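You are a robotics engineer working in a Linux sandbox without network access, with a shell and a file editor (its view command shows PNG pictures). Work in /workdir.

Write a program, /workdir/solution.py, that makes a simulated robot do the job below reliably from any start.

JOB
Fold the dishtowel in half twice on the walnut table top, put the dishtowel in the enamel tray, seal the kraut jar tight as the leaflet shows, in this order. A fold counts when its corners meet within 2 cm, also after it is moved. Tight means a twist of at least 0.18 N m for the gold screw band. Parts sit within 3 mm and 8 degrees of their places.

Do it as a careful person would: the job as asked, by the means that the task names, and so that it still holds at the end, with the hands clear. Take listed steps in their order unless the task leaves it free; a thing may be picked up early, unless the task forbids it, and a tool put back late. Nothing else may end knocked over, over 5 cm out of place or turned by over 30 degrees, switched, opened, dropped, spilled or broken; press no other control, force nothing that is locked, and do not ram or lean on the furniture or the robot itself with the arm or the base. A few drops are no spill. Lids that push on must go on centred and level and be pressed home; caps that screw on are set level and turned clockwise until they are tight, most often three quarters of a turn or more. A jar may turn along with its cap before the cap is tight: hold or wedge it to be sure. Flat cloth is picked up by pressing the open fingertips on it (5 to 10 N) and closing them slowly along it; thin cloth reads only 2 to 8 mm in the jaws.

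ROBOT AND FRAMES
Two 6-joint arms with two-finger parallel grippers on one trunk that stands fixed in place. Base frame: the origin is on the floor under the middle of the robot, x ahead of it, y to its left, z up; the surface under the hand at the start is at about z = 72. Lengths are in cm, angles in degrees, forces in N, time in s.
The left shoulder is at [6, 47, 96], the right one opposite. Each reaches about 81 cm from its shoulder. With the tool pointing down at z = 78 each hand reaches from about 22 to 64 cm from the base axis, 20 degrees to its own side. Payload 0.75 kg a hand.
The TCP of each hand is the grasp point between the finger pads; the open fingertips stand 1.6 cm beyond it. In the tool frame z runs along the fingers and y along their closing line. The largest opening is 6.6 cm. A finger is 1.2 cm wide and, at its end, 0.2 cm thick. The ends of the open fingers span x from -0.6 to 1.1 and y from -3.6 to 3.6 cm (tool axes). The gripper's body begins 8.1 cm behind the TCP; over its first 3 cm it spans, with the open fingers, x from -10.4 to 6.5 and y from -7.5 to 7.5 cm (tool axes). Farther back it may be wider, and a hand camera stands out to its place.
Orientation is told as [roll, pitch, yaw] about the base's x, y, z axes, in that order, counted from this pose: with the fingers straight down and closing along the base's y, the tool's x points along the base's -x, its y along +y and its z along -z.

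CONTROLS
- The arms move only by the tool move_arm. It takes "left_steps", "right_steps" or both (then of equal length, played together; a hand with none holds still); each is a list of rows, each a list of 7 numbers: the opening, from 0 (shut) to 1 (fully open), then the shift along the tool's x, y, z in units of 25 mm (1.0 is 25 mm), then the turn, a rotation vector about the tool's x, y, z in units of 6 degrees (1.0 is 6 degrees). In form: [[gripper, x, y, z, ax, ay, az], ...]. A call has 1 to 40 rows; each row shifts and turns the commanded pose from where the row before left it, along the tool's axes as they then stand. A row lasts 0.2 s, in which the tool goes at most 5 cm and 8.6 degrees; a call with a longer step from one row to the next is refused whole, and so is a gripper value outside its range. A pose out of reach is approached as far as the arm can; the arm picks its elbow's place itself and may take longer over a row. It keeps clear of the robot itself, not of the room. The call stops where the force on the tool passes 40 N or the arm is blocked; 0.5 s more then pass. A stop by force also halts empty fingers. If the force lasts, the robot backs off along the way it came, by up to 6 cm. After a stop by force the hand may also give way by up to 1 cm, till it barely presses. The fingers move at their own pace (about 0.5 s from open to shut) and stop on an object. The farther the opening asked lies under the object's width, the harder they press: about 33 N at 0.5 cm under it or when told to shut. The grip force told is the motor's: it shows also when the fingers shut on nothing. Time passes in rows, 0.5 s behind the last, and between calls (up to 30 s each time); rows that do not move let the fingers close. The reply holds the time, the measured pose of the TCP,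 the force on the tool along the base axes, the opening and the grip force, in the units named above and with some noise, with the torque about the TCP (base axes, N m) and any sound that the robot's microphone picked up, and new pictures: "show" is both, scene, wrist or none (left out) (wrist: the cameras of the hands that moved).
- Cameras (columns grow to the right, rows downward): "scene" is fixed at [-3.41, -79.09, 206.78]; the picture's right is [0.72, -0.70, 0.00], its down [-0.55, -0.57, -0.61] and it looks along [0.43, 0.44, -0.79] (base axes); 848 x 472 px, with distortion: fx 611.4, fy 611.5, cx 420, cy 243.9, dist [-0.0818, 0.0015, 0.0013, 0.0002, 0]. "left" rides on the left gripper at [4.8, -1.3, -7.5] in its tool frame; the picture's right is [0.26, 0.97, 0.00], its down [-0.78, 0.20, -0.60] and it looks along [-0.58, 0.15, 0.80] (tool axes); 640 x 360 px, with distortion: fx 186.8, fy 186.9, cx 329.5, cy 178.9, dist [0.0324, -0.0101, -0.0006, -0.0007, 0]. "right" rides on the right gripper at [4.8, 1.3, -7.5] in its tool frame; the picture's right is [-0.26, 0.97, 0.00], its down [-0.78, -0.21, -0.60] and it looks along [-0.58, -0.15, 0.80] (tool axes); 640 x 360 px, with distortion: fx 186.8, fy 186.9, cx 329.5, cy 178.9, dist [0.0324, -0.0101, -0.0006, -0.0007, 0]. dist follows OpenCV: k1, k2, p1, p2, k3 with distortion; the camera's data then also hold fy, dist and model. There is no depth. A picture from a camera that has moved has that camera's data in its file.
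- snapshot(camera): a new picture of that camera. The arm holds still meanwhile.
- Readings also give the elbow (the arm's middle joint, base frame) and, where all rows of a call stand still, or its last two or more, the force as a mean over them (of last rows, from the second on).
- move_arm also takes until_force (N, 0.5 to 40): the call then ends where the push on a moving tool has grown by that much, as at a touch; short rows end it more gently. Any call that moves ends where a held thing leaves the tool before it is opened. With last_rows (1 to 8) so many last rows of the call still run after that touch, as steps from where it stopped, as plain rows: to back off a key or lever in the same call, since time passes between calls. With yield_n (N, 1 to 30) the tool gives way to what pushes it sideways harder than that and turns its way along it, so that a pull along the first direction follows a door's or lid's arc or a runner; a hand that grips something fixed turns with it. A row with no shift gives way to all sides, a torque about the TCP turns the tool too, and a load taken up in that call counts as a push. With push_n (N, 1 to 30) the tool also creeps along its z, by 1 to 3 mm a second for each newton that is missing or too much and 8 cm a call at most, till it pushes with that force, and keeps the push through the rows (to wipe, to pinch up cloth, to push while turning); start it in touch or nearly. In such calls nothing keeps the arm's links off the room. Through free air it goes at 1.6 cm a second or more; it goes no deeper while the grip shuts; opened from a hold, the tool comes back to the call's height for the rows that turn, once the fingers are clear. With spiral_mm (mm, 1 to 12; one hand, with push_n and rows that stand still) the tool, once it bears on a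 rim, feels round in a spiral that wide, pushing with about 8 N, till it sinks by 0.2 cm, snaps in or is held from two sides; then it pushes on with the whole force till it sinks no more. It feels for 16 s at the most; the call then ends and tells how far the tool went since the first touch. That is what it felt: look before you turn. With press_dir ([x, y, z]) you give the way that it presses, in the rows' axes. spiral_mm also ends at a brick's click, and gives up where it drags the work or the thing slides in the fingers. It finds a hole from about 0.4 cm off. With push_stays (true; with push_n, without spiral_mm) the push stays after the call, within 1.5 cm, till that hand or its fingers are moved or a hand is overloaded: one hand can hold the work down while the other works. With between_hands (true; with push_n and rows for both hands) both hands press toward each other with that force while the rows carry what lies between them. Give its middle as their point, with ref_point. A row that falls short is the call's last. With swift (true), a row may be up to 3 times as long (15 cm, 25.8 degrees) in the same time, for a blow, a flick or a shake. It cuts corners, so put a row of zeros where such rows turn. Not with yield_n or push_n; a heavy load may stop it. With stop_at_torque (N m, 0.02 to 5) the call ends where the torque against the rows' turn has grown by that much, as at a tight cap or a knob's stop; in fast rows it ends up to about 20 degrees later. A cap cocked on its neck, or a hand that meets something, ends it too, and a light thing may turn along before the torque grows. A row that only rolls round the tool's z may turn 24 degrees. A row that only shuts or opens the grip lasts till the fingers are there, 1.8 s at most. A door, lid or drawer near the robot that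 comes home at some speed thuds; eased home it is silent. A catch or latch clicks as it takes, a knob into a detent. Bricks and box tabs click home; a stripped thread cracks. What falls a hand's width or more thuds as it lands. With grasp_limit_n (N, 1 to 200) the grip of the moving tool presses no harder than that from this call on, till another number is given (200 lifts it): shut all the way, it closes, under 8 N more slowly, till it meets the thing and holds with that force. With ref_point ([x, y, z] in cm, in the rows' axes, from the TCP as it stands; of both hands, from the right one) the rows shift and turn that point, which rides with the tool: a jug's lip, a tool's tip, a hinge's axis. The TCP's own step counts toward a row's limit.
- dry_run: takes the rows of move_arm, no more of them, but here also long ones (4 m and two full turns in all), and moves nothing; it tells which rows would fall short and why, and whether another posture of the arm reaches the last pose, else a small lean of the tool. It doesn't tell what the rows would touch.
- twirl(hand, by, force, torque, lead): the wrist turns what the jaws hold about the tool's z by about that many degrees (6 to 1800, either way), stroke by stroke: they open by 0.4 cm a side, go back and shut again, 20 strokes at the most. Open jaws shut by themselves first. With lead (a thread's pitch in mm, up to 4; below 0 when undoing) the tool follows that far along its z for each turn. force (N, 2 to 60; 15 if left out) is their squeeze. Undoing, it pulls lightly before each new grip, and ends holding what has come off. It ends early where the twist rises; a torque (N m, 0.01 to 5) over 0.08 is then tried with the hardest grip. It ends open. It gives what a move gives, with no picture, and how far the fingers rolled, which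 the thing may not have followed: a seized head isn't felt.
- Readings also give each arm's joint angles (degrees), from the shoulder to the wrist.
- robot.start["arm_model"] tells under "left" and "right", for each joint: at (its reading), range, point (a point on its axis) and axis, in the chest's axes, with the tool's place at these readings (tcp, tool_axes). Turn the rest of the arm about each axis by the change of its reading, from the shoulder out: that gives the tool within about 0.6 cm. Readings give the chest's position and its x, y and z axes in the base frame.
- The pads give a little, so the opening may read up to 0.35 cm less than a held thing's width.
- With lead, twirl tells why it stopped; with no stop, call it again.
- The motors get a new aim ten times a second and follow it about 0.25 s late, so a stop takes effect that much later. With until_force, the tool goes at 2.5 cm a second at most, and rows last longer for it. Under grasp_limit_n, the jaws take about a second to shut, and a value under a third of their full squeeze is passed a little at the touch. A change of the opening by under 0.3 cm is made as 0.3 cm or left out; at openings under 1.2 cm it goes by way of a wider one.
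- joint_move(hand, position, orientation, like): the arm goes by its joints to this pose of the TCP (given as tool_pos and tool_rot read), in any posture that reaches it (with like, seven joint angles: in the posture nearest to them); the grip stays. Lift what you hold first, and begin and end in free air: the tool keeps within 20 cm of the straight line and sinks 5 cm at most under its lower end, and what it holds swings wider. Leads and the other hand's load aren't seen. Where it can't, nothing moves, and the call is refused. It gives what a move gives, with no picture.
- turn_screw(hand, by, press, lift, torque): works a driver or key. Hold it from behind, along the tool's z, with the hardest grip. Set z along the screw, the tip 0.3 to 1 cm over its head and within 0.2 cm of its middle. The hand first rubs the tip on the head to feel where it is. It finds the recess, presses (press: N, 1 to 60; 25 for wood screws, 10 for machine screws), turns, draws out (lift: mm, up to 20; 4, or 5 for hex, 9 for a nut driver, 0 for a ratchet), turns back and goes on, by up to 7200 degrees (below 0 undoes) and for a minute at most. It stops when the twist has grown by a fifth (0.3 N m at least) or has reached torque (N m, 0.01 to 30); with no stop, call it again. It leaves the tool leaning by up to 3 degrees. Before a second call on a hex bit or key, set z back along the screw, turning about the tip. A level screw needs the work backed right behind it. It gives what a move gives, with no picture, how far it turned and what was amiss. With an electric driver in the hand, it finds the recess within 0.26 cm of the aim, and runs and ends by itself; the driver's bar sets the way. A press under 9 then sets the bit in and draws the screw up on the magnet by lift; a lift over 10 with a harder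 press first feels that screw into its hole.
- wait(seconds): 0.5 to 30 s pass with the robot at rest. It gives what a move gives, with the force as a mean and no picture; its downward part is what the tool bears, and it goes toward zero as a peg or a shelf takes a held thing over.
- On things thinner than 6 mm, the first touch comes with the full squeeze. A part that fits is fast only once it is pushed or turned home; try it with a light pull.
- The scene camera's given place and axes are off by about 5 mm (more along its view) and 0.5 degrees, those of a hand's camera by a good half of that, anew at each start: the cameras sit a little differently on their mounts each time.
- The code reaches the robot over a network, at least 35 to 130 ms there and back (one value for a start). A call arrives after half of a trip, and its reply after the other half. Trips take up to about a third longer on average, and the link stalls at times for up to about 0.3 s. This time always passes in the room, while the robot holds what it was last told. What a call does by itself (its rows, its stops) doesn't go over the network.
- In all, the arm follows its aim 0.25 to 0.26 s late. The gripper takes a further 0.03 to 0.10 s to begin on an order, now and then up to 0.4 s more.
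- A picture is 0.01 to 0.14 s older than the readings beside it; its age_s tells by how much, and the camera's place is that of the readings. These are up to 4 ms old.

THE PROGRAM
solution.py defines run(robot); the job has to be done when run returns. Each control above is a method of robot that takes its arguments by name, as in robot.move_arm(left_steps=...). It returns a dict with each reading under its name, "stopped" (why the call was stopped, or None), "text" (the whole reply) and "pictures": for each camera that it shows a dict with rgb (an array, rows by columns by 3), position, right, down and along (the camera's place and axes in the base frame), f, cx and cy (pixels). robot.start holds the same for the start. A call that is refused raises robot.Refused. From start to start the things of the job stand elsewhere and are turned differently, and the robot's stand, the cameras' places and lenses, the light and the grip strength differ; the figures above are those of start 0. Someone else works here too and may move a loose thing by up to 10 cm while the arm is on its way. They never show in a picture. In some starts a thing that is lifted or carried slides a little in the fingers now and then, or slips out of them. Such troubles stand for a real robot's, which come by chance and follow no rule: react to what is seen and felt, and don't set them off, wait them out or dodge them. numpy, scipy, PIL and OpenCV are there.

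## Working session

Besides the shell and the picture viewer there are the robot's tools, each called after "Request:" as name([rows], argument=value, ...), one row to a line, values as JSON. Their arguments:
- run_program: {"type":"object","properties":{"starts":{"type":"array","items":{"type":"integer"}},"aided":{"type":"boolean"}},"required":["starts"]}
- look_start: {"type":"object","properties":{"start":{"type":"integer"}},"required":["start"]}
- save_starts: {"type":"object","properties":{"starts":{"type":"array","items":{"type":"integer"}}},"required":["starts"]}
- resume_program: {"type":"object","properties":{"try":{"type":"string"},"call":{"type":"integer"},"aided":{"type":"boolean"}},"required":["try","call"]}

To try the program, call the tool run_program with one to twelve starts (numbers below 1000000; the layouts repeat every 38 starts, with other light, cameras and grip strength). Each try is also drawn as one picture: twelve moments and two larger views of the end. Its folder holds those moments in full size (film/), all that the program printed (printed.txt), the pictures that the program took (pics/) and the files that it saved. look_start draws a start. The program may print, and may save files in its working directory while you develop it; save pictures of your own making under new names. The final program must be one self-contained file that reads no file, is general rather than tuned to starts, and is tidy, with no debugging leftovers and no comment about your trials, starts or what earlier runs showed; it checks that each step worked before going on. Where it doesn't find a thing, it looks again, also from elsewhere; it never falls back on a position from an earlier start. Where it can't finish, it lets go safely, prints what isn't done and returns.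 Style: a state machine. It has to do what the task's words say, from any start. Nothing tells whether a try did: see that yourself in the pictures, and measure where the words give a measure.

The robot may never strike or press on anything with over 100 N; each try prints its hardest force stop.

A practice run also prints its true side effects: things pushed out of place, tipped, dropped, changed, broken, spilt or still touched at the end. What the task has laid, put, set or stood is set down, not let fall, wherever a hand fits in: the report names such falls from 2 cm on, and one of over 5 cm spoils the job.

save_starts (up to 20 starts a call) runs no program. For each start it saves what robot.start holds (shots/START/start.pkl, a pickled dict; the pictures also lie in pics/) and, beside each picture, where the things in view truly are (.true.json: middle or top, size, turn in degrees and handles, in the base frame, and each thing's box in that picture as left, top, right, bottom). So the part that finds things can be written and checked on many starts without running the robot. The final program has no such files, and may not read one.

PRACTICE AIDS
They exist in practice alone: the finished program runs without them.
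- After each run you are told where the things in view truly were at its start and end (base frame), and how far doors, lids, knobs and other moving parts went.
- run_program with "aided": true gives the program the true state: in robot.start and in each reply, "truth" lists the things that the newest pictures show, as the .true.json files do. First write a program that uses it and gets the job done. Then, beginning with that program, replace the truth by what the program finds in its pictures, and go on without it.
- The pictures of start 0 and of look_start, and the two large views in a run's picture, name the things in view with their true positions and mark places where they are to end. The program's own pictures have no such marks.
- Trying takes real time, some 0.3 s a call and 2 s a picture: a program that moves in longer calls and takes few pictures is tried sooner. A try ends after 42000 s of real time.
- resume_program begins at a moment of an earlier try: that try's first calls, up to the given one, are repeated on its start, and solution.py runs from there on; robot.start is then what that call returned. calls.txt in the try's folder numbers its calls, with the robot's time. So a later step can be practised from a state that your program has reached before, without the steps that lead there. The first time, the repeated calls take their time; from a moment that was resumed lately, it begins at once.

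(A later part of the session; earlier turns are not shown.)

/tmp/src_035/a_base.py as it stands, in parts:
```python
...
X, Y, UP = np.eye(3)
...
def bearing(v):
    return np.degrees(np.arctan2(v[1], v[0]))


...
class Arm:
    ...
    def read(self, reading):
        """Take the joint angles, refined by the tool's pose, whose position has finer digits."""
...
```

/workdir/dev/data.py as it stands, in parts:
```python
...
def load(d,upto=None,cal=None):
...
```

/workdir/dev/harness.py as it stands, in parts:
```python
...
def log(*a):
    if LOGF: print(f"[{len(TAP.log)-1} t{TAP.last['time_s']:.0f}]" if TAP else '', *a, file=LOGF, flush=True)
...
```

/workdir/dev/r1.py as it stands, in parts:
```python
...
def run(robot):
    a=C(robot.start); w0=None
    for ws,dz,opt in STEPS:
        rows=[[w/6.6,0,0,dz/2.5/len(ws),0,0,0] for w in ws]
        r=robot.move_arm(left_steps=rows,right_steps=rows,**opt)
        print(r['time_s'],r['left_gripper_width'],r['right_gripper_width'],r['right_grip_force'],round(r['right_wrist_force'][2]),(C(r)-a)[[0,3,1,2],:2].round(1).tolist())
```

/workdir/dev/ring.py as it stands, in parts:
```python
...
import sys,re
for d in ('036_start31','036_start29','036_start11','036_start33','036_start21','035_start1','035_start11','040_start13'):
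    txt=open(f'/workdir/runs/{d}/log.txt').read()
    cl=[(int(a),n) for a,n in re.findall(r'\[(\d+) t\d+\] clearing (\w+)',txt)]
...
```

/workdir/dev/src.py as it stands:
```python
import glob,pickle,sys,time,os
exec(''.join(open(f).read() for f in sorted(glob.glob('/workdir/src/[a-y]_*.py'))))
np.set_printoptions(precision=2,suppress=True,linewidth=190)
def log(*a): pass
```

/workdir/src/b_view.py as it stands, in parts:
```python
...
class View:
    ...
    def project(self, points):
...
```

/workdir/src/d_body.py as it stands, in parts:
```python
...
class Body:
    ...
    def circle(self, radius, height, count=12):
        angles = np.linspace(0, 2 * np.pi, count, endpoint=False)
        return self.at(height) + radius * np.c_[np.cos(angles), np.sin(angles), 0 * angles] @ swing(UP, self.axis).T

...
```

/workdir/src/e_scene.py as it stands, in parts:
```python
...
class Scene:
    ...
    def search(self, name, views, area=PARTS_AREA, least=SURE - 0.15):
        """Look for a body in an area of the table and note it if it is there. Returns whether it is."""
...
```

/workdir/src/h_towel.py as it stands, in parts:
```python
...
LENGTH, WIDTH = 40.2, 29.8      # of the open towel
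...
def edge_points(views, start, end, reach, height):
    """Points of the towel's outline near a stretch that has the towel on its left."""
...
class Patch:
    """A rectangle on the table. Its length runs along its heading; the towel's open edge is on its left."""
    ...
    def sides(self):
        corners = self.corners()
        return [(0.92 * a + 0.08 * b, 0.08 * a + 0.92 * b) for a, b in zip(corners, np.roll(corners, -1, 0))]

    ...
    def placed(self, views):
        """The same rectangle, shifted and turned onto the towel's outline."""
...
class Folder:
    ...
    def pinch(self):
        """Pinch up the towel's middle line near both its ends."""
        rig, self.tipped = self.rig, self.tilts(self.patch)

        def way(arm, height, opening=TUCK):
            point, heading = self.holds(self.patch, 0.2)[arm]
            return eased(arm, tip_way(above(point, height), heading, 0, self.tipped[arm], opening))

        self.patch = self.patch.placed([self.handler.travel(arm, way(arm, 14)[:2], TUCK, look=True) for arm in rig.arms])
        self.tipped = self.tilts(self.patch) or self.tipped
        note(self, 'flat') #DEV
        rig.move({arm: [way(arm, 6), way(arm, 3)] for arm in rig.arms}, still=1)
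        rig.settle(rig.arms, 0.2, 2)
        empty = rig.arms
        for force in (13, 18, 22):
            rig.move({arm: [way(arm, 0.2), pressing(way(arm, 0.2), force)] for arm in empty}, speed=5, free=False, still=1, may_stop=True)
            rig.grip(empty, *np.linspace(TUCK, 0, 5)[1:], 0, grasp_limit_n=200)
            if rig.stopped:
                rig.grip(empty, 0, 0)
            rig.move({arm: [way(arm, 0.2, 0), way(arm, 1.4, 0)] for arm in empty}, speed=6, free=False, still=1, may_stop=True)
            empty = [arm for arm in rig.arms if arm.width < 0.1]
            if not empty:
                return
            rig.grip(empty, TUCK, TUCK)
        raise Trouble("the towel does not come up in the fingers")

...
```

```bash
cd /workdir; cat dev/cw.py; cat dev/pv.py; python3 dev/cw.py runs/041_start8 7 18 2>&1 | cut -c1-230; for s in 3 4 1 2; do grep -E 'laid|corner|slid|gripped|dragged|landing|landed' runs/041_start$s/log.txt | cut -c1-170; done
```

```text
import pickle,sys,numpy as np
d=sys.argv[1]; a,b=map(int,sys.argv[2:4])
L=pickle.load(open(f'/workdir/runs/{d}/log.pkl','rb'))
for i in range(a,min(b+1,len(L))):
    n,k,r,_=L[i]
    if 'time_s' not in r: continue
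    T={t['name']:t for t in r.get('truth') or []}
    c=T.get('dishtowel',{}).get('own_corners')
    print(i,n[:4],r['time_s'],*[f"{s[0]}{r[s+'_tool_pos']} w{r[s+'_gripper_width']} F{np.round(r[s+'_wrist_force']).astype(int).tolist()}" for s in (sys.argv[4:] or ('left','right')) if s+'_tool_pos' in r],c and [x[:2] for x in c],(r.get('stopped') or '')[:40])
import os,pickle,re,sys
exec(open('/workdir/dev/data.py').read())
# pv.py COLS R K HEIGHT run_start:call:side ...   crops round the jar's axis at a height
cols,r,k,h=int(sys.argv[1]),int(sys.argv[2]),float(sys.argv[3]),float(sys.argv[4]); ims=[]; C={}
for a in sys.argv[5:]:
    d,c,side=a.split(':')
    if d not in C: C[d]=load('/workdir/runs/'+d.replace('_','_start'))[1]
    v=min((v for v in C[d] if v.arm.name[0]==side),key=lambda v:abs(v.call-int(c)))
    im=np.ascontiguousarray(draw(v,[],at_height(v.T['jar']['centre'],72+h),r,k)); cv2.putText(im,f'{d} {v.call}',(4,14),0,.5,(0,255,255),1); ims.append(im)
sheet(ims,cols)
Traceback (most recent call last):
  File "/workdir/dev/cw.py", line 3, in <module>
    L=pickle.load(open(f'/workdir/runs/{d}/log.pkl','rb'))
                  ~~~~^^^^^^^^^^^^^^^^^^^^^^^^^^^^^^^^^^^
FileNotFoundError: [Errno 2] No such file or directory: '/workdir/runs/runs/041_start8/log.pkl'
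[12 t39] laid [2.2 0.5] c0(+21.0,+6.5,0.1) c3(+18.8,+6.6,0.1) c2(-19.5,+6.5,0.1) c1(-19.1,+6.8,0.2)
[18 t50] corner [-1.   4.9]
[18 t50] slid [2.2 0.4] c0(+21.4,+6.2,0.1) c3(+19.2,+6.3,0.1) c2(-19.1,+6.6,0.6) c1(-18.7,+6.8,0.6)
[21 t56] gripped [2.  0.5] c0(+21.3,+6.1,0.1) c3(+19.3,+6.2,0.1) c2(-19.1,+6.5,1.2) c1(-18.8,+6.8,1.4)
[23 t63] dragged REL c0(+0.8,+0.1) c3(-0.8,-0.1) c2(-32.9,-1.3) c1(-32.8,-1.1) max 37.5 z [0.1, 0.1, 16.6, 16.5] top 88.7 m [26.2, -1.3] w 0.24
[23 t63] left corner err 0.53 0.06 heading 90
[24 t67] landing [31.27 -2.17  0.  ] 91.83799875171901 14
[27 t74] landed REL c0(+0.8,+0.1) c3(-0.9,-0.1) c2(-0.2,-1.2) c1(+0.3,-1.1) max 3.7 z [0.1, 0.1, 3.4, 3.0] top 75.4 m [26.2, -1.2] w 0.29
[29 t80] fitted [32.6  -9.79] 89 20.4 14.3 corners at [9.   6.19] [[25.1, -20.1, 72.5], [40.2, -20.3, 72.7], [41.0, -0.5, 72.4], [26.2, -0.5, 72.1]]
[32 t94] fitted [50.2  -1.47] 85 20.4 14.1 corners at [8.88 6.1 ] [[42.0, -11.3, 72.5], [57.0, -12.6, 72.6], [59.4, 7.0, 72.4], [44.5, 8.1, 72.1]]
[44 t121] fitted [ 46.8 -34.3] 85 19.3 13.9 corners at [9.18 6.62] [[38.9, -43.3, 74.2], [53.5, -45.0, 73.9], [55.6, -25.6, 72.7], [40.6, -24.2, 72.7]]
[13 t40] laid [2.3 1.7] c0(+21.0,+6.7,0.1) c3(+18.7,+6.9,0.1) c2(-20.0,+5.3,0.1) c1(-19.0,+6.7,0.1)
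[19 t52] corner [-0.8  5.1]
[19 t52] slid [2.3 1.2] c0(+21.5,+6.3,0.1) c3(+19.2,+6.5,0.1) c2(-19.1,+6.5,0.6) c1(-18.3,+7.4,0.3)
[22 t57] gripped [2.3 1.1] c0(+21.6,+6.2,0.1) c3(+19.3,+6.5,0.1) c2(-18.9,+6.2,1.5) c1(-18.5,+7.2,1.5)
[24 t64] dragged REL c0(+1.0,-0.1) c3(-1.1,+0.1) c2(-32.4,-2.0) c1(-32.1,-1.0) max 37.2 z [0.1, 0.1, 16.4, 16.1] top 88.5 m [26.0, -7.2] w 0.25
[24 t64] left corner err 0.43 0.07 heading 90
[25 t68] landing [31.4  -8.22  0.  ] 91.61265330999643 32
[28 t76] landed REL c0(+1.0,-0.1) c3(-1.1,+0.0) c2(-0.4,-1.2) c1(+0.0,-0.6) max 3.0 z [0.1, 0.1, 2.5, 1.1] top 75.9 m [26.2, -6.8] w 0.3
[30 t81] fitted [ 33.49 -16.01] 93 19.8 14.2 corners at [9.88 6.42] [[26.2, -5.6, 72.1], [26.5, -26.4, 73.7], [41.4, -25.2, 73.8], [40.8, -6.7, 72.1]]
[33 t94] fitted [50.06 -6.8 ] 95 18.4 14.9 corners at [10.93  5.91] [[42.9, 4.5, 72.1], [42.3, -16.1, 73.7], [57.2, -15.8, 73.7], [57.5, 2.8, 72.1]]
[46 t122] fitted [ 50.08 -39.59] 87 19.3 14.4 corners at [9.92 6.83] [[42.1, -48.8, 74.0], [56.7, -49.0, 75.1], [58.7, -30.5, 73.0], [43.6, -28.4, 72.5]]
[15 t38] gripped 3.1
[38 t97] laid [1.4 0.8] c0(+21.0,+6.6,0.1) c3(+19.6,+6.4,0.1) c2(-19.9,+6.3,0.1) c1(-19.1,+6.5,0.2)
[44 t109] corner [-1.3  4.4]
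[44 t109] slid [1.4 0.8] c0(+21.5,+6.3,0.1) c3(+20.1,+6.1,0.1) c2(-19.0,+6.5,0.7) c1(-18.3,+6.7,0.5)
[47 t114] gripped [1.5 0.7] c0(+21.6,+6.3,0.1) c3(+20.1,+6.1,0.1) c2(-19.0,+6.0,1.7) c1(-18.4,+6.3,1.6)
[49 t120] dragged REL c0(+0.7,+0.1) c3(-0.7,-0.1) c2(-33.1,-1.6) c1(-32.9,-1.3) max 37.4 z [0.2, 0.1, 16.2, 15.9] top 88.5 m [29.2, -13.1] w 0.25
[49 t120] left corner err -0.03 0.45 heading 90
[50 t124] landing [ 33.59 -14.53   0.  ] 93.16795843670276 35
[53 t132] landed REL c0(+0.7,+0.1) c3(-0.7,-0.1) c2(-0.2,-0.1) c1(+0.1,+0.0) max 2.7 z [0.4, 0.1, 2.8, 2.0] top 75.2 m [29.5, -12.7] w 0.29
[55 t138] fitted [ 35.33 -22.24] 98 19.3 13.9 corners at [10.64  4.6 ] [[29.0, -12.1, 72.4], [28.1, -31.8, 73.8], [43.3, -31.8, 72.9], [43.0, -11.8, 72.3]]
[58 t150] fitted [57.16 -9.22] 82 19.8 14.5 corners at [9.55 6.05] [[48.2, -17.8, 73.8], [62.5, -20.4, 72.5], [66.3, -0.7, 72.2], [52.3, 1.4, 72.4]]
[70 t179] fitted [ 55.63 -41.25] 92 19.7 14.1 corners at [10.08  5.69] [[48.1, -50.7, 74.0], [62.9, -50.9, 73.2], [63.7, -31.5, 72.9], [49.1, -31.3, 72.8]]
[13 t41] laid [1.6 1.1] c0(+21.0,+7.2,0.1) c3(+19.4,+6.8,0.1) c2(-19.9,+5.6,0.1) c1(-18.9,+6.3,0.2)
[19 t53] corner [-0.6  4.9]
[19 t53] slid [1.7 0.9] c0(+21.8,+6.8,0.1) c3(+20.1,+6.4,0.1) c2(-18.9,+6.2,0.6) c1(-18.1,+6.7,0.4)
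[22 t58] gripped [1.7 1.1] c0(+21.6,+6.9,0.1) c3(+20.1,+6.4,0.1) c2(-18.9,+5.1,1.6) c1(-18.2,+5.9,1.9)
[24 t64] dragged REL c0(+0.7,+0.3) c3(-0.7,-0.3) c2(-32.3,-1.5) c1(-32.2,-1.0) max 36.8 z [0.1, 0.1, 16.4, 16.2] top 88.5 m [28.4, -11.3] w 0.24
[24 t64] left corner err -0.28 0.57 heading 90
[25 t69] landing [ 33.4  -12.98   0.  ] 90.66617264595845 35
[28 t76] landed REL c0(+0.8,+0.2) c3(-0.8,-0.2) c2(+0.2,-1.2) c1(+0.3,-0.6) max 2.6 z [0.3, 0.1, 2.3, 2.0] top 75.0 m [28.5, -11.0] w 0.27
[30 t82] fitted [ 34.59 -20.65] 89 19.4 14.3 corners at [9.97 5.97] [[28.4, -10.1, 72.2], [27.6, -30.2, 73.7], [42.7, -29.9, 72.7], [42.9, -10.6, 73.2]]
[33 t92] fitted [ 37.96 -17.66] 106 20.0 14.3 corners at [9.56 5.91] [[29.2, -9.7, 72.1], [34.0, -29.1, 73.7], [48.4, -24.6, 72.6], [43.3, -6.0, 72.6]]
[45 t121] fitted [ 47.18 -47.95] 111 19.9 14.2 corners at [10.25  5.26] [[38.1, -39.8, 72.6], [44.3, -59.4, 73.8], [58.1, -54.3, 73.9], [52.4, -35.7, 72.9]]
```

View /workdir/runs/041_start8/film.png

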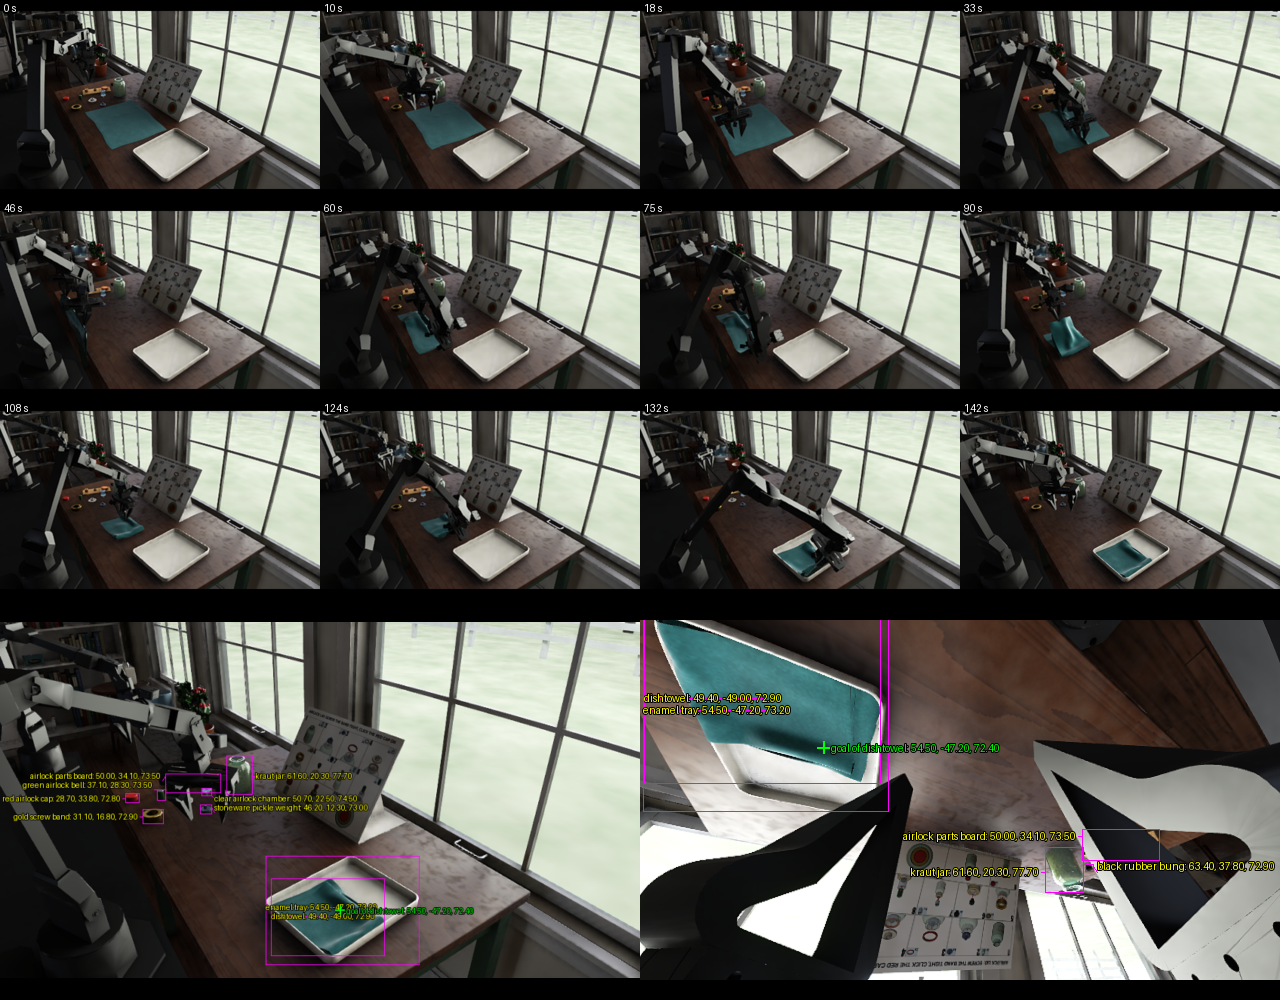

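```bash
cd /workdir; python3 dev/cw.py 041_start8 7 17 2>&1 | cut -c1-250; echo; python3 dev/cw.py 041_start3 3 12 2>&1 | cut -c1-250; echo; python3 dev/cw.py 041_start4 4 13 2>&1 | cut -c1-250; grep -h -E 'flat|laid' runs/041_start*/log.txt | cut -c1-130
```

```text
7 move 22.2 l[41.12, 3.41, 87.02] w5.0 F[-1, 2, -1] r[40.65, -26.63, 87.17] w5.0 F[-3, 0, 1] [[26.6, 10.0], [26.1, -30.2], [55.8, -31.5], [56.3, 8.8]] 
8 move 26.0 l[41.9, 4.08, 75.58] w5.0 F[-7, 8, 0] r[41.02, -26.48, 76.15] w5.0 F[6, 2, -2] [[26.6, 10.0], [26.1, -30.2], [55.8, -31.5], [56.3, 8.8]] 
9 move 27.1 l[41.98, 3.66, 76.3] w5.0 F[0, 0, 0] r[41.01, -26.47, 76.15] w5.0 F[4, 3, -1] [[26.6, 10.0], [26.1, -30.2], [55.8, -31.5], [56.3, 8.8]] 
10 move 28.3 l[41.92, 3.74, 75.95] w5.0 F[1, -1, -2] r[41.0, -26.47, 76.15] w5.0 F[4, 2, -2] [[26.6, 10.0], [26.1, -30.2], [55.8, -31.5], [56.3, 8.8]] 
11 move 30.5 l[41.95, 3.96, 73.32] w4.96 F[7, -9, 18] r[41.31, -26.19, 73.68] w5.0 F[-3, -4, 15] [[26.7, 10.1], [26.4, -30.2], [55.8, -31.4], [56.3, 8.7]] 
12 move 32.9 l[42.06, 3.9, 73.36] w1.33 F[-4, 1, 2] r[41.27, -26.06, 73.67] w1.22 F[2, 2, 3] [[30.3, 10.5], [28.2, -29.7], [53.8, -31.0], [54.1, 9.1]] stopped in row 3 (left hand): the held t
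13 move 38.6 l[42.06, 3.85, 73.4] w0.26 F[0, -1, 0] r[41.29, -26.01, 73.71] w0.2 F[0, 2, 0] [[30.7, 10.5], [28.6, -29.6], [53.7, -31.2], [53.6, 8.9]] 
14 move 40.0 l[42.05, 3.38, 75.38] w0.26 F[15, -18, -7] r[41.05, -26.35, 74.77] w0.2 F[9, 6, -10] [[30.7, 10.4], [28.2, -29.5], [53.7, -31.3], [52.8, 8.7]] 
15 move 42.4 l[42.1, 3.63, 88.56] w0.26 F[-3, -1, -7] r[41.28, -26.59, 88.49] w0.2 F[0, 4, -8] [[39.3, 9.8], [39.9, -29.7], [40.6, -30.3], [45.5, 2.1]] 
16 move 45.8 l[24.58, 2.57, 88.69] w0.26 F[8, -20, -1] r[24.71, -28.06, 88.27] w0.2 F[10, 10, -3] [[21.7, 8.6], [22.1, -31.0], [22.5, -31.4], [25.8, 1.1]] 
17 move 49.4 l[41.21, 2.64, 74.32] w0.26 F[-14, 15, 4] r[41.05, -27.55, 74.37] w0.2 F[-8, -2, 5] [[29.1, 7.8], [28.0, -30.7], [28.1, -31.0], [33.8, 1.2]] 

3 move 9.9 l[46.12, 14.65, 87.86] w4.99 F[-1, 0, 0] r[32.72, -30.24, 95.27] w6.59 F[4, 1, -2] [[30.7, 20.8], [30.7, -19.4], [60.5, -20.4], [60.4, 19.9]] 
4 move 12.6 l[46.14, 14.63, 87.89] w4.99 F[-1, 1, -2] r[45.4, -15.72, 88.06] w4.99 F[-9, -7, -4] [[30.7, 20.8], [30.7, -19.4], [60.5, -20.4], [60.4, 19.9]] 
5 move 16.4 l[45.82, 15.06, 76.75] w4.99 F[-1, 2, -1] r[45.14, -15.3, 77.02] w4.99 F[2, 2, -1] [[30.7, 20.8], [30.7, -19.4], [60.5, -20.4], [60.4, 19.9]] 
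6 move 17.5 l[45.83, 15.06, 76.76] w4.99 F[-1, 1, -1] r[45.23, -15.4, 76.99] w4.99 F[1, -1, -1] [[30.7, 20.8], [30.7, -19.4], [60.5, -20.4], [60.4, 19.9]] 
7 move 19.7 l[45.78, 15.09, 73.81] w5.01 F[8, -5, 14] r[45.21, -15.45, 73.91] w4.98 F[1, 1, 14] [[30.7, 20.8], [30.7, -19.4], [60.4, -20.4], [60.4, 19.9]] 
8 move 26.9 l[45.66, 15.11, 73.78] w0.3 F[6, -5, 14] r[45.14, -15.45, 73.89] w0.27 F[-2, -1, 12] [[33.1, 20.8], [32.7, -19.1], [57.5, -20.3], [57.9, 19.8]] 
9 move 28.9 l[45.82, 15.09, 75.12] w0.24 F[11, -9, -8] r[45.22, -15.28, 75.52] w0.24 F[12, 8, -7] [[33.2, 21.0], [32.6, -19.1], [57.6, -20.3], [57.9, 19.8]] 
10 move 31.2 l[45.81, 15.03, 88.53] w0.24 F[0, -2, -7] r[45.4, -15.65, 88.95] w0.24 F[-1, 0, -7] [[46.8, 20.3], [44.5, -18.8], [45.9, -19.9], [46.8, 18.3]] 
11 move 35.2 l[23.32, 19.93, 88.49] w0.24 F[8, -10, -2] r[23.58, -10.75, 89.04] w0.24 F[7, 13, -2] [[22.2, 25.6], [22.0, -14.1], [22.9, -14.9], [22.9, 23.5]] 
12 move 38.8 l[40.18, 20.13, 74.64] w0.24 F[-8, 4, 5] r[40.04, -10.7, 74.88] w0.26 F[-9, -7, 4] [[27.5, 25.8], [27.2, -14.3], [27.5, -14.7], [27.4, 23.6]] 

4 move 12.9 l[46.14, 15.16, 87.39] w5.0 F[-6, 5, -4] r[45.53, -15.18, 87.74] w5.0 F[-8, -7, -3] [[30.7, 20.8], [30.7, -19.4], [60.5, -20.4], [60.4, 19.9]] 
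5 move 17.0 l[45.97, 15.07, 76.4] w5.0 F[-2, 1, 0] r[45.43, -15.15, 76.31] w5.0 F[0, 0, -2] [[30.7, 20.8], [30.7, -19.4], [60.5, -20.4], [60.4, 19.9]] 
6 move 18.1 l[46.03, 15.02, 76.42] w5.0 F[2, -1, -1] r[45.48, -15.15, 76.34] w5.0 F[5, 3, -3] [[30.7, 20.8], [30.7, -19.4], [60.5, -20.4], [60.4, 19.9]] 
7 move 19.3 l[46.03, 15.02, 76.42] w5.0 F[1, -2, -1] r[45.61, -15.31, 76.51] w5.0 F[5, 3, -1] [[30.7, 20.8], [30.7, -19.4], [60.5, -20.4], [60.4, 19.9]] 
8 move 21.5 l[46.03, 14.86, 73.69] w5.0 F[-7, 6, 15] r[45.6, -15.22, 73.67] w5.0 F[7, 6, 16] [[30.7, 20.8], [30.7, -19.4], [60.5, -20.4], [60.3, 19.9]] 
9 move 28.3 l[45.88, 14.8, 73.69] w0.51 F[5, -5, 17] r[45.41, -15.2, 73.66] w0.38 F[0, 0, 15] [[33.1, 20.8], [32.9, -19.3], [57.9, -20.2], [57.9, 19.7]] 
10 move 30.3 l[46.07, 14.86, 74.89] w0.21 F[13, -13, -7] r[45.47, -15.24, 74.85] w0.21 F[10, 9, -8] [[33.6, 21.0], [32.8, -19.2], [58.0, -20.3], [57.9, 19.7]] 
11 move 32.7 l[46.03, 14.8, 88.31] w0.21 F[-2, -1, -8] r[45.71, -15.42, 88.6] w0.21 F[0, 4, -8] [[47.6, 20.0], [44.6, -18.7], [45.5, -20.0], [47.0, 18.3]] 
12 move 36.5 l[23.24, 13.82, 88.23] w0.21 F[8, -16, -1] r[23.55, -16.62, 88.41] w0.21 F[8, 14, -2] [[22.0, 19.4], [21.1, -20.2], [22.7, -21.1], [22.4, 17.2]] 
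13 move 40.1 l[40.08, 13.96, 74.16] w0.21 F[-11, 7, 4] r[40.1, -16.29, 74.5] w0.21 F[-8, -4, 4] [[27.3, 19.8], [27.3, -20.2], [28.7, -21.2], [27.1, 17.5]] 
[7 t21] flat err [ 0.31 -0.38] -0.6 40.2 29.8
[16 t48] laid [1.7 0.8] c0(+21.0,+6.9,0.1) c3(+19.3,+6.5,0.1) c2(-19.7,+6.8,0.1) c1(-18.9,+6.9,0.2)
[29 t71] flat err [ 0.09 -0.36] -0.9 40.2 29.8
[38 t97] laid [1.4 0.8] c0(+21.0,+6.6,0.1) c3(+19.6,+6.4,0.1) c2(-19.9,+6.3,0.1) c1(-19.1,+6.5,0.2)
[44 t87] flat err [ 0.29 -0.37] -0.2 40.2 29.8
[53 t112] laid [1.8 1.1] c0(+21.2,+6.8,0.1) c3(+19.4,+6.6,0.1) c2(-19.7,+6.5,0.1) c1(-18.8,+7.1,0.2)
[4 t13] flat err [ 0.06 -0.33] -0.3 40.2 29.8
[13 t40] laid [1.4 1.6] c0(+21.2,+6.0,0.1) c3(+19.8,+5.8,0.1) c2(-20.1,+5.9,0.1) c1(-18.8,+6.9,0.2)
[23 t54] flat err [0.44 0.1 ] -0.4 40.2 29.8
[32 t78] laid [1.6 0.7] c0(+20.6,+7.0,0.1) c3(+19.0,+6.7,0.1) c2(-20.2,+7.0,0.1) c1(-19.5,+7.2,0.2)
[4 t13] flat err [-0.11 -0.82] -1.5 40.2 29.8
[13 t41] laid [1.6 1.1] c0(+21.0,+7.2,0.1) c3(+19.4,+6.8,0.1) c2(-19.9,+5.6,0.1) c1(-18.9,+6.3,0.2)
[42 t85] flat err [ 0.89 -1.01] -1.5 40.2 29.8
[50 t110] laid [1.6 0.8] c0(+21.7,+7.3,0.1) c3(+20.2,+6.8,0.1) c2(-19.0,+6.5,0.1) c1(-18.4,+7.1,0.1)
[4 t13] flat err [ 0.08 -0.16] -1.0 40.2 29.8
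[12 t39] laid [2.2 0.5] c0(+21.0,+6.5,0.1) c3(+18.8,+6.6,0.1) c2(-19.5,+6.5,0.1) c1(-19.1,+6.8,0.2)
[4 t13] flat err [ 0.36 -0.37] -1.0 40.2 29.8
[13 t40] laid [2.3 1.7] c0(+21.0,+6.7,0.1) c3(+18.7,+6.9,0.1) c2(-20.0,+5.3,0.1) c1(-19.0,+6.7,0.1)
[4 t13] flat err [-0.15 -0.62] -1.4 40.2 29.8
[12 t40] laid [1.7 1.2] c0(+21.4,+6.5,0.1) c3(+19.7,+6.1,0.1) c2(-19.6,+5.7,0.1) c1(-18.6,+6.4,0.2)
[4 t12] flat err [ 0.26 -0.35] -0.7 40.2 29.8
[13 t40] laid [1.5 0.9] c0(+20.8,+6.7,0.1) c3(+19.3,+6.5,0.1) c2(-20.1,+6.2,0.1) c1(-19.3,+6.6,0.2)
[7 t22] flat err [ 0.79 -0.13] -0.7 40.2 29.8
[17 t49] laid [8.1 0.3] c0(+19.9,+6.4,0.1) c3(+13.3,+1.7,0.1) c2(-18.9,+7.4,0.1) c1(-18.6,+7.5,0.2)
```

```bash
cd /workdir; for r in 034 035 036 041; do for d in runs/${r}_start*; do echo "$(basename $d | sed s/_start/:/) $(grep -h -m1 'flat' $d/log.txt | cut -d' ' -f5-9 | tr -d '[]') | $(grep -h -m1 'laid' $d/log.txt | cut -d' ' -f4- | sed 's/,0.[12])/)/g') | $(grep -h -m1 dragged $d/log.txt | cut -d' ' -f5)"; done; done 2>/dev/null | grep c0
```

```text
034:0  0.14 -0.45 -0.3 39.7 | [1.4 0.9] c0(+21.2,+6.7) c3(+19.8,+6.4) c2(-19.8,+6.7) c1(-18.9,+6.8) | c0(+0.6,+0.2)
034:11  0.17 -0.42 0.2 39.7 | [1.9 1.2] c0(+21.4,+6.4) c3(+19.5,+6.2) c2(-19.7,+6.7) c1(-18.7,+7.3) | c0(+0.8,+0.1)
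034:13  0.33 -0.39 -0.5 39.7 | [1.7 1. ] c0(+21.1,+6.9) c3(+19.6,+6.2) c2(-19.7,+6.8) c1(-18.8,+7.3) | c0(+0.7,+0.3)
034:14  0.29 -0.2  -1.2 | [1.7 1.4] c0(+21.0,+6.1) c3(+19.6,+5.1) c2(-20.1,+6.1) c1(-19.0,+6.9) | c0(+0.8,+0.3)
034:2 -0.18 -0.85 -1.4 39.8 29.9 | [1.6 0.9] c0(+21.1,+7.1) c3(+19.6,+6.5) c2(-19.6,+5.6) c1(-18.8,+6.1) | c0(+0.7,+0.3)
034:3  0.34 -0.25 -2.1 40.0 | [2.2 0.5] c0(+20.6,+6.7) c3(+18.4,+6.7) c2(-19.9,+6.8) c1(-19.4,+6.7,0.3) | c0(+0.7,+0.2)
034:4  0.21 -0.4  -0.6 | [1.8 0.7] c0(+20.8,+6.8) c3(+19.1,+6.5) c2(-19.9,+5.8) c1(-19.4,+6.4) | c0(+0.8,+0.1)
034:44  0.23 -0.79 -0.8 39.9 | [1.9 0.9] c0(+21.4,+6.9) c3(+19.5,+6.7) c2(-19.4,+6.3) c1(-18.6,+6.8) | c0(+0.8,+0.2)
034:5 -0.25 -0.66 -1.2 39.9 30.1 | [2.4 1.3] c0(+21.5,+6.4) c3(+19.1,+6.5) c2(-19.7,+5.7) c1(-18.6,+6.4) | c0(+0.9,+0.1)
034:6  0.3  -0.75 -1.0 | [2.  1.3] c0(+21.2,+7.1) c3(+19.2,+7.0) c2(-19.5,+6.5) c1(-18.3,+7.0) | c0(+0.8,+0.2)
034:7  1.22 -0.43 3.5 40.1 | [3.5 6.2] c0(+22.1,+6.4) c3(+18.6,+6.8) c2(-21.2,+3.6) c1(-17.9,+8.8) | c0(+1.7,-0.1)
034:8  1.   -0.16 | [4.9 0.8] c0(+19.9,+9.3) c3(+20.3,+4.4) c2(-19.2,+6.8) c1(-20.0,+6.9) | c0(-0.3,+2.1)
035:0  0.3  -0.39 -0.6 | [1.9 0.8] c0(+20.9,+6.8) c3(+19.0,+6.7) c2(-19.8,+6.7) c1(-19.0,+6.8) | c0(+0.8,+0.1)
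035:1  0.11 -0.35 -1.0 40.2 | [1.5 0.7] c0(+20.9,+6.6) c3(+19.4,+6.3) c2(-19.8,+6.5) c1(-19.1,+6.6) | c0(+0.6,+0.3)
035:11  0.29 -0.37 -0.1 40.2 | [1.8 0.9] c0(+21.2,+6.3) c3(+19.4,+6.0) c2(-19.6,+6.6) c1(-18.9,+7.1) | c0(+0.8,+0.2)
035:14  0.04 -0.32 -0.3 40.2 | [1.7 0.7] c0(+21.1,+6.1) c3(+19.4,+5.8) c2(-19.6,+6.7) c1(-18.9,+6.7,0.3) | c0(+0.7,+0.1)
035:2 -0.07 -0.86 -1.6 40.2 29.8 | [1.7 0.9] c0(+21.1,+6.8) c3(+19.5,+6.1) c2(-19.9,+5.6) c1(-19.0,+6.1) | c0(+0.7,+0.3)
035:3  0.07 -0.16 -1.1 40.2 | [1.7 0.8] c0(+20.9,+6.4) c3(+19.2,+6.1) c2(-20.2,+6.3) c1(-19.4,+6.5) | c0(+0.7,+0.2)
035:4  0.34 -0.35 -1.0 40.2 | [2.2 0.5] c0(+21.1,+6.8) c3(+18.9,+6.9) c2(-19.6,+6.7) c1(-19.1,+6.7,0.3) | c0(+0.8,+0.1)
035:44  0.29 -0.77 -1.1 40.2 | [1.8 1.1] c0(+21.3,+6.7) c3(+19.6,+6.2) c2(-19.7,+5.9) c1(-18.8,+6.6) | c0(+0.8,+0.3)
035:5 -0.13 -0.59 -1.4 40.2 29.8 | [2.3 1.4] c0(+21.4,+6.2) c3(+19.1,+6.4) c2(-19.6,+5.8) c1(-18.5,+6.6) | c0(+1.0,-0.1)
035:7  0.26 -0.36 -0.8 40.2 | [1.5 0.9] c0(+21.4,+6.5) c3(+20.0,+6.0) c2(-19.7,+6.9) c1(-18.8,+7.0,0.3) | c0(+0.6,+0.3)
035:8  0.84 -0.12 -0.8 40.2 | [1.9 1.4] c0(+20.8,+7.5) c3(+18.9,+7.4) c2(-20.3,+6.5) c1(-19.2,+7.3) | c0(+0.8,+0.1)
036:11  0.21 -0.41 0.0 40.2 | [1.8 1.2] c0(+21.2,+6.4) c3(+19.4,+6.2) c2(-19.9,+6.4) c1(-18.9,+7.1) | c0(+0.8,+0.1)
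036:12 -0.09 -0.9  -2.0 40.2 | [1.6 1.2] c0(+21.4,+6.7) c3(+19.8,+6.3) c2(-19.5,+5.8) c1(-18.5,+6.4) | c0(+0.8,+0.2)
036:15 0.41 0.12 -0.6 40.2 29.8 | [1.5 0.8] c0(+20.6,+7.0) c3(+19.1,+6.8) c2(-20.3,+7.0) c1(-19.5,+7.1) | c0(+0.6,+0.2)
036:17 0.27 0.42 0.3 40.2 29.8 | [2.2 1.7] c0(+20.8,+6.5) c3(+18.6,+6.6) c2(-20.5,+6.0) c1(-19.3,+7.2) | c0(+1.0,+0.1)
036:21  0.39 -0.45 -1.0 40.2 | [1.6 6.2] c0(+21.1,+7.3) c3(+19.9,+6.2) c2(-20.1,+5.4) c1(-14.2,+7.5) | 
036:26  0.31 -0.7  -1.3 | [1.7 0.9] c0(+21.2,+7.0) c3(+19.5,+6.7) c2(-19.7,+6.2) c1(-19.0,+6.7) | c0(+0.8,+0.2)
036:29  0.92 -0.92 -1.6 40.2 | [1.8 1. ] c0(+21.5,+7.2) c3(+19.7,+6.8) c2(-19.5,+6.7) c1(-18.6,+7.1) | c0(+0.7,+0.3)
036:33  0.67 -0.78 -1.0 40.2 | [3.4 6.1] c0(+21.5,+7.3) c3(+18.1,+7.2) c2(-21.3,+1.1) c1(-18.7,+6.6) | 
036:37  0.77 -1.02 -1.5 40.2 | [1.6 0.7] c0(+21.6,+7.2) c3(+20.0,+7.0) c2(-19.1,+6.9) c1(-18.4,+7.1) | c0(+0.7,+0.1)
036:39  0.14 -0.45 -0.9 40.2 | [1.4 0.9] c0(+21.3,+6.0) c3(+20.1,+5.3) c2(-19.8,+6.5) c1(-18.9,+6.6) | c0(+0.5,+0.4)
041:0  0.31 -0.38 -0.6 40.2 | [1.7 0.8] c0(+21.0,+6.9) c3(+19.3,+6.5) c2(-19.7,+6.8) c1(-18.9,+6.9) | c0(+0.7,+0.3)
041:1  0.09 -0.36 -0.9 40.2 | [1.4 0.8] c0(+21.0,+6.6) c3(+19.6,+6.4) c2(-19.9,+6.3) c1(-19.1,+6.5) | c0(+0.7,+0.1)
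041:11  0.29 -0.37 -0.2 40.2 | [1.8 1.1] c0(+21.2,+6.8) c3(+19.4,+6.6) c2(-19.7,+6.5) c1(-18.8,+7.1) | c0(+0.8,+0.1)
041:14  0.06 -0.33 -0.3 40.2 | [1.4 1.6] c0(+21.2,+6.0) c3(+19.8,+5.8) c2(-20.1,+5.9) c1(-18.8,+6.9) | c0(+0.7,+0.1)
041:15 0.44 0.1  -0.4 40.2 | [1.6 0.7] c0(+20.6,+7.0) c3(+19.0,+6.7) c2(-20.2,+7.0) c1(-19.5,+7.2) | c0(+0.6,+0.2)
041:2 -0.11 -0.82 -1.5 40.2 29.8 | [1.6 1.1] c0(+21.0,+7.2) c3(+19.4,+6.8) c2(-19.9,+5.6) c1(-18.9,+6.3) | c0(+0.7,+0.3)
041:29  0.89 -1.01 -1.5 40.2 | [1.6 0.8] c0(+21.7,+7.3) c3(+20.2,+6.8) c2(-19.0,+6.5) c1(-18.4,+7.1) | c0(+0.7,+0.2)
041:3  0.08 -0.16 -1.0 40.2 | [2.2 0.5] c0(+21.0,+6.5) c3(+18.8,+6.6) c2(-19.5,+6.5) c1(-19.1,+6.8) | c0(+0.8,+0.1)
041:4  0.36 -0.37 -1.0 40.2 | [2.3 1.7] c0(+21.0,+6.7) c3(+18.7,+6.9) c2(-20.0,+5.3) c1(-19.0,+6.7) | c0(+1.0,-0.1)
041:5 -0.15 -0.62 -1.4 40.2 29.8 | [1.7 1.2] c0(+21.4,+6.5) c3(+19.7,+6.1) c2(-19.6,+5.7) c1(-18.6,+6.4) | c0(+0.7,+0.2)
041:7  0.26 -0.35 -0.7 40.2 | [1.5 0.9] c0(+20.8,+6.7) c3(+19.3,+6.5) c2(-20.1,+6.2) c1(-19.3,+6.6) | c0(+0.8,+0.1)
041:8  0.79 -0.13 -0.7 40.2 | [8.1 0.3] c0(+19.9,+6.4) c3(+13.3,+1.7) c2(-18.9,+7.4) c1(-18.6,+7.5) | c0(+3.3,+3.1)
```

```bash
cd /workdir; cat > /tmp/t2.py <<'EOF'
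exec(open('/workdir/dev/data.py').read())
arms,views,T=load('/workdir/runs/041_start8',8)
V=views[-2:]; C=np.array(T['towel']['own_corners']); print(C,[v.call for v in V],[v.arm.name for v in V])
p=Patch(C.mean(0),bearing(C[0]-C[1]+C[3]-C[2]),LENGTH,WIDTH)
ims=[v.rgb.copy() for v in V]
for side in p.sides():
    E=edge_points(V,*side,3,.2)
    print(len(E),np.round(np.c_[(E-p.middle)@p.along,(E-p.middle)@p.across][::3],1).tolist())
    for v,im in zip(V,ims):
        for q in v.project(E+UP*72.2): cv2.circle(im,tuple(q.astype(int)),2,(255,0,255),-1)
for v,im in zip(V,ims):
    for q in v.project(C): cv2.circle(im,tuple(q.astype(int)),3,(255,255,0),-1)
q=p.placed(V); print(q.middle-p.middle,q.heading-p.heading)
cv2.imwrite('v/a.png',np.hstack(ims)[...,::-1])
EOF
python3 /tmp/t2.py
```

```text
[[ 26.6  10.   72.1]
 [ 26.1 -30.2  72.1]
 [ 55.8 -31.5  72.1]
 [ 56.3   8.8  72.1]] [6, 7] ['left', 'right']
17 [[-16.9, -15.6], [-13.4, -15.7], [-9.9, -15.7], [8.7, -15.9], [12.2, -15.9], [15.7, -15.7]]
26 [[19.7, -12.5], [19.5, -9.9], [19.5, -7.3], [19.6, -4.7], [19.8, -2.2], [19.9, 0.4], [19.8, 3.0], [19.8, 5.6], [20.0, 8.2]]
19 [[16.9, 14.4], [13.4, 14.1], [9.9, 13.5], [6.4, 13.2], [-9.9, 14.3], [-13.4, 14.7], [-16.9, 14.6]]
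28 [[-19.1, 10.8], [-19.3, 8.2], [-19.5, 5.6], [-19.9, 3.0], [-20.2, 0.4], [-20.2, -2.2], [-20.1, -4.7], [-20.0, -7.3], [-19.9, -9.9], [-20.0, -12.5]]
[ 0.8  -0.13  0.  ] -0.7001459398967569
```

View /workdir/v/a.png

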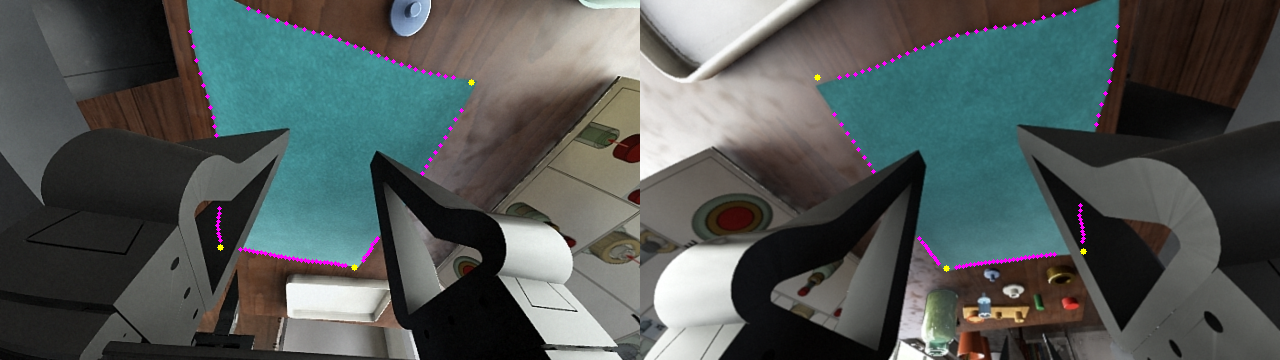

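```bash
cd /workdir; cat > /tmp/t2.py <<'EOF'
exec(open('/workdir/dev/data.py').read())
import re
for d in ('041_start8','035_start8','034_start8','041_start3','041_start7','041_start0','041_start1','041_start15','041_start2','041_start5','036_start21','036_start33','036_start17'):
    txt=open(f'/workdir/runs/{d}/log.txt').read(); c=int(re.search(r'\[(\d+) t\d+\] flat',txt)[1])
    arms,views,T=load('/workdir/runs/'+d,c+1)
    V=views[-2:]; C=np.array(T['towel']['own_corners'])
    p=Patch(C.mean(0),bearing(C[0]-C[1]+C[3]-C[2]),LENGTH,WIDTH); o=[]
    for side in p.sides()[::2]:
        E=edge_points(V,*side,3,.2); a,b=(E-p.middle)@p.along,(E-p.middle)@p.across; k=np.argsort(a)
        o.append(np.interp([-17,-15,-12,-8,8,12,15,17],a[k],b[k]))
    o=np.array(o); L=pickle.load(open(f'/workdir/runs/{d}/log.pkl','rb'))
    g=lambda j:np.array({t['name']:t for t in L[j][2]['truth']}['dishtowel']['own_corners'])
    j=next(j for j in range(c,c+12) if 'grasp_limit_n' in L[j][1]); 
    print(d,re.search(r'plan (\[.*?\])',txt)[1],'mid',o.mean(0).round(1),'w',(o[1]-o[0]).round(1)[[1,6]],'moves',((g(j+1)-C)@p.across)[[1,2,0,3]].round(1),'Fz',round(L[j-1][2]['left_wrist_force'][2]),round(L[j-1][2]['right_wrist_force'][2]),L[j][2]['time_s']-L[j-1][2]['time_s'])
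EOF
python3 /tmp/t2.py
```

```text
041_start8 [-8.  0.] mid [-0.5 -0.5 -0.5 -0.8 -1.3 -1.  -0.7 -0.6] w [30.4 30.1] moves [-2.5  2.1 -4.1  2.7] Fz 18 15 2.3999999999999986
035_start8 [-8.  0.] mid [-0.5 -0.5 -0.6 -0.8 -1.3 -1.1 -0.7 -0.6] w [30.4 30.2] moves [-1.9  2.3 -2.9  2.3] Fz 17 16 7.800000000000004Traceback (most recent call last):
  File "/tmp/t2.py", line 14, in <module>
    print(d,re.search(r'plan (\[.*?\])',txt)[1],'mid',o.mean(0).round(1),'w',(o[1]-o[0]).round(1)[[1,6]],'moves',((g(j+1)-C)@p.across)[[1,2,0,3]].round(1),'Fz',round(L[j-1][2]['left_wrist_force'][2]),round(L[j-1][2]['right_wrist_force'][2]),L[j][2]['time_s']-L[j-1][2]['time_s'])
            ~~~~~~~~~~~~~~~~~~~~~~~~~~~~~~~~^^^
TypeError: 'NoneType' object is not subscriptable
```

```bash
cd /workdir; sed -i "s/'034_start8',//; s/L\[j\]\[2\]\['time_s'\]-L\[j-1\]\[2\]\['time_s'\])/round(L[j][2]['time_s']-L[j-1][2]['time_s'],1))/" /tmp/t2.py; python3 /tmp/t2.py; cat dev/z3.py; for d in runs/040_start*; do grep -h -E 'trial|pinch' $d/log.txt | cut -c1-150 | head -8; done | head -60
```

```text
041_start8 [-8.  0.] mid [-0.5 -0.5 -0.5 -0.8 -1.3 -1.  -0.7 -0.6] w [30.4 30.1] moves [-2.5  2.1 -4.1  2.7] Fz 18 15 2.4
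035_start8 [-8.  0.] mid [-0.5 -0.5 -0.6 -0.8 -1.3 -1.1 -0.7 -0.6] w [30.4 30.2] moves [-1.9  2.3 -2.9  2.3] Fz 17 16 7.8
041_start3 [0. 0.] mid [ 0.3  0.3  0.2 -0.1 -0.7 -0.5 -0.2 -0.1] w [29.9 29.6] moves [-1.9  2.9 -2.5  2.5] Fz 14 14 7.2
041_start7 [0. 0.] mid [-0.   0.  -0.1 -0.4 -0.7 -0.5 -0.2 -0. ] w [30.2 30. ] moves [-1.8  2.5 -2.6  2.6] Fz 15 11 7.8
041_start0 [-2.  2.] mid [-0.1 -0.1 -0.1 -0.4 -0.5 -0.6 -0.2 -0.2] w [30.1 30.1] moves [-2.   2.5 -2.5  2.6] Fz 15 15 7.3
041_start1 [-2.  0.] mid [ 0.2  0.3  0.2 -0.1 -0.5 -0.3 -0.   0.1] w [30.3 30.3] moves [-1.8  2.6 -2.8  2.5] Fz 16 12 6.9
041_start15 [-8.  0.] mid [-0.2 -0.2 -0.3 -0.5 -0.9 -0.6 -0.3 -0.2] w [30.3 30.2] moves [-1.7  2.8 -2.3  2.9] Fz 14 11 7.0
041_start2 [0. 0.] mid [ 0.5  0.5  0.4  0.2 -0.6 -0.4 -0.1 -0.1] w [30.  29.9] moves [-1.6  2.7 -2.6  2.5] Fz 15 18 7.2
041_start5 [0. 0.] mid [ 0.6  0.6  0.5  0.2 -0.3 -0.1  0.1  0.3] w [30.3 30.2] moves [-2.1  2.5 -2.7  2.3] Fz 13 15 7.5
036_start21 [0. 0.] mid [-0.1 -0.1 -0.1 -0.4 -0.8 -0.8 -0.5 -0.3] w [30.1 29.8] moves [-6.2  4.1 -2.5  2.5] Fz 14 8 7.6
036_start33 [0. 0.] mid [-0.3 -0.3 -0.4 -0.7 -1.1 -0.8 -0.6 -0.5] w [30.2 30.3] moves [-2.   6.2 -2.9  1.5] Fz 16 14 3.4
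036_start17 [0. 0.] mid [-0.3 -0.3 -0.3 -0.3 -0.7 -0.4 -0.1  0.1] w [29.6 29.7] moves [-2.   2.6 -2.5  2.6] Fz 15 12 7.7
MODES={'cloth':range(1000)}; FRESH=[]; LOOK=[]; KEYS=[]; PLAN={}
SS=[0,2,3,4,5,6,7,10,11,13,14,20]
def trials(job):
    f=job.folder; f.draw_near(); rig=f.rig; f.tipped=f.tilts(f.patch); i=SS.index(START)
    for k in range(5):
        op=(4.8,5.4,6.0)[(i+k)%3]; e=(0,.4,-.4,.8,-.8)[(k+i//3*(k<3)*0)%5]
        def way(arm,height,opening=op):
            point,heading=f.holds(f.patch,0.2-e*(1 if (arm is rig.left)==(i%2==0) else -1))[arm]
            return eased(arm,tip_way(above(point,height),heading,0,f.tipped[arm],opening))
        if k==0: V=[f.handler.travel(arm,way(arm,14)[:2],op,look=True) for arm in rig.arms]
        else: V=rig.move_and_look({arm:[way(arm,14)] for arm in rig.arms})
        f.patch=f.patch.placed(V)
        rig.move({arm:[way(arm,6),way(arm,3)] for arm in rig.arms},still=1); rig.settle(rig.arms,.2,2)
        a=corners()
        rig.move({arm:[way(arm,.2),pressing(way(arm,.2),13)] for arm in rig.arms},speed=5,free=False,still=1,may_stop=True)
        F=[round(x.force[2]) for x in rig.arms]
        rig.grip(rig.arms,op-1.4,2.8,1.5,0,0)
        d=-(corners()-a)@f.patch.across; s=1 if i%2==0 else -1
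        log('TRIAL',op,'L',e*s,d[[0,3]].round(1),rig.left.width,F[0],'R',-e*s,d[[1,2]].round(1),rig.right.width,F[1],'size',round(norm(a[0]-a[3]),1),round(norm(a[1]-a[2]),1),rig.stopped or '')
        if k==4: break
        rig.grip(rig.arms,2.5,5,6.6)
        rig.move({arm:[way(arm,.2,6.6),way(arm,2,6.6)] for arm in rig.arms},speed=4,free=False,may_stop=True)
Job.fold_once=trials
[2 t5] STATE trials
[2 t5] STATE trials
[40 t75] STATE trials
[19 t37] STATE trials
[2 t6] STATE trials
[2 t5] STATE trials
[2 t6] STATE trials
[2 t6] STATE trials
[2 t6] STATE trials
[2 t6] STATE trials
[35 t94] TROUBLE trials the towel is not where it was
[67 t164] STATE trials
[101 t254] TROUBLE trials the towel is not where it was
[2 t6] STATE trials
[2 t5] STATE trials
```

```bash
cd /workdir; for d in runs/040_start*; do grep -h TRIAL $d/log.txt | cut -d' ' -f4- | sed "s/^/${d##*t} /; s/size.*//" ; done | sort -k2,2 -k4,4n | column -t | cut -c1-110
```

```text
bash: column: command not found
```

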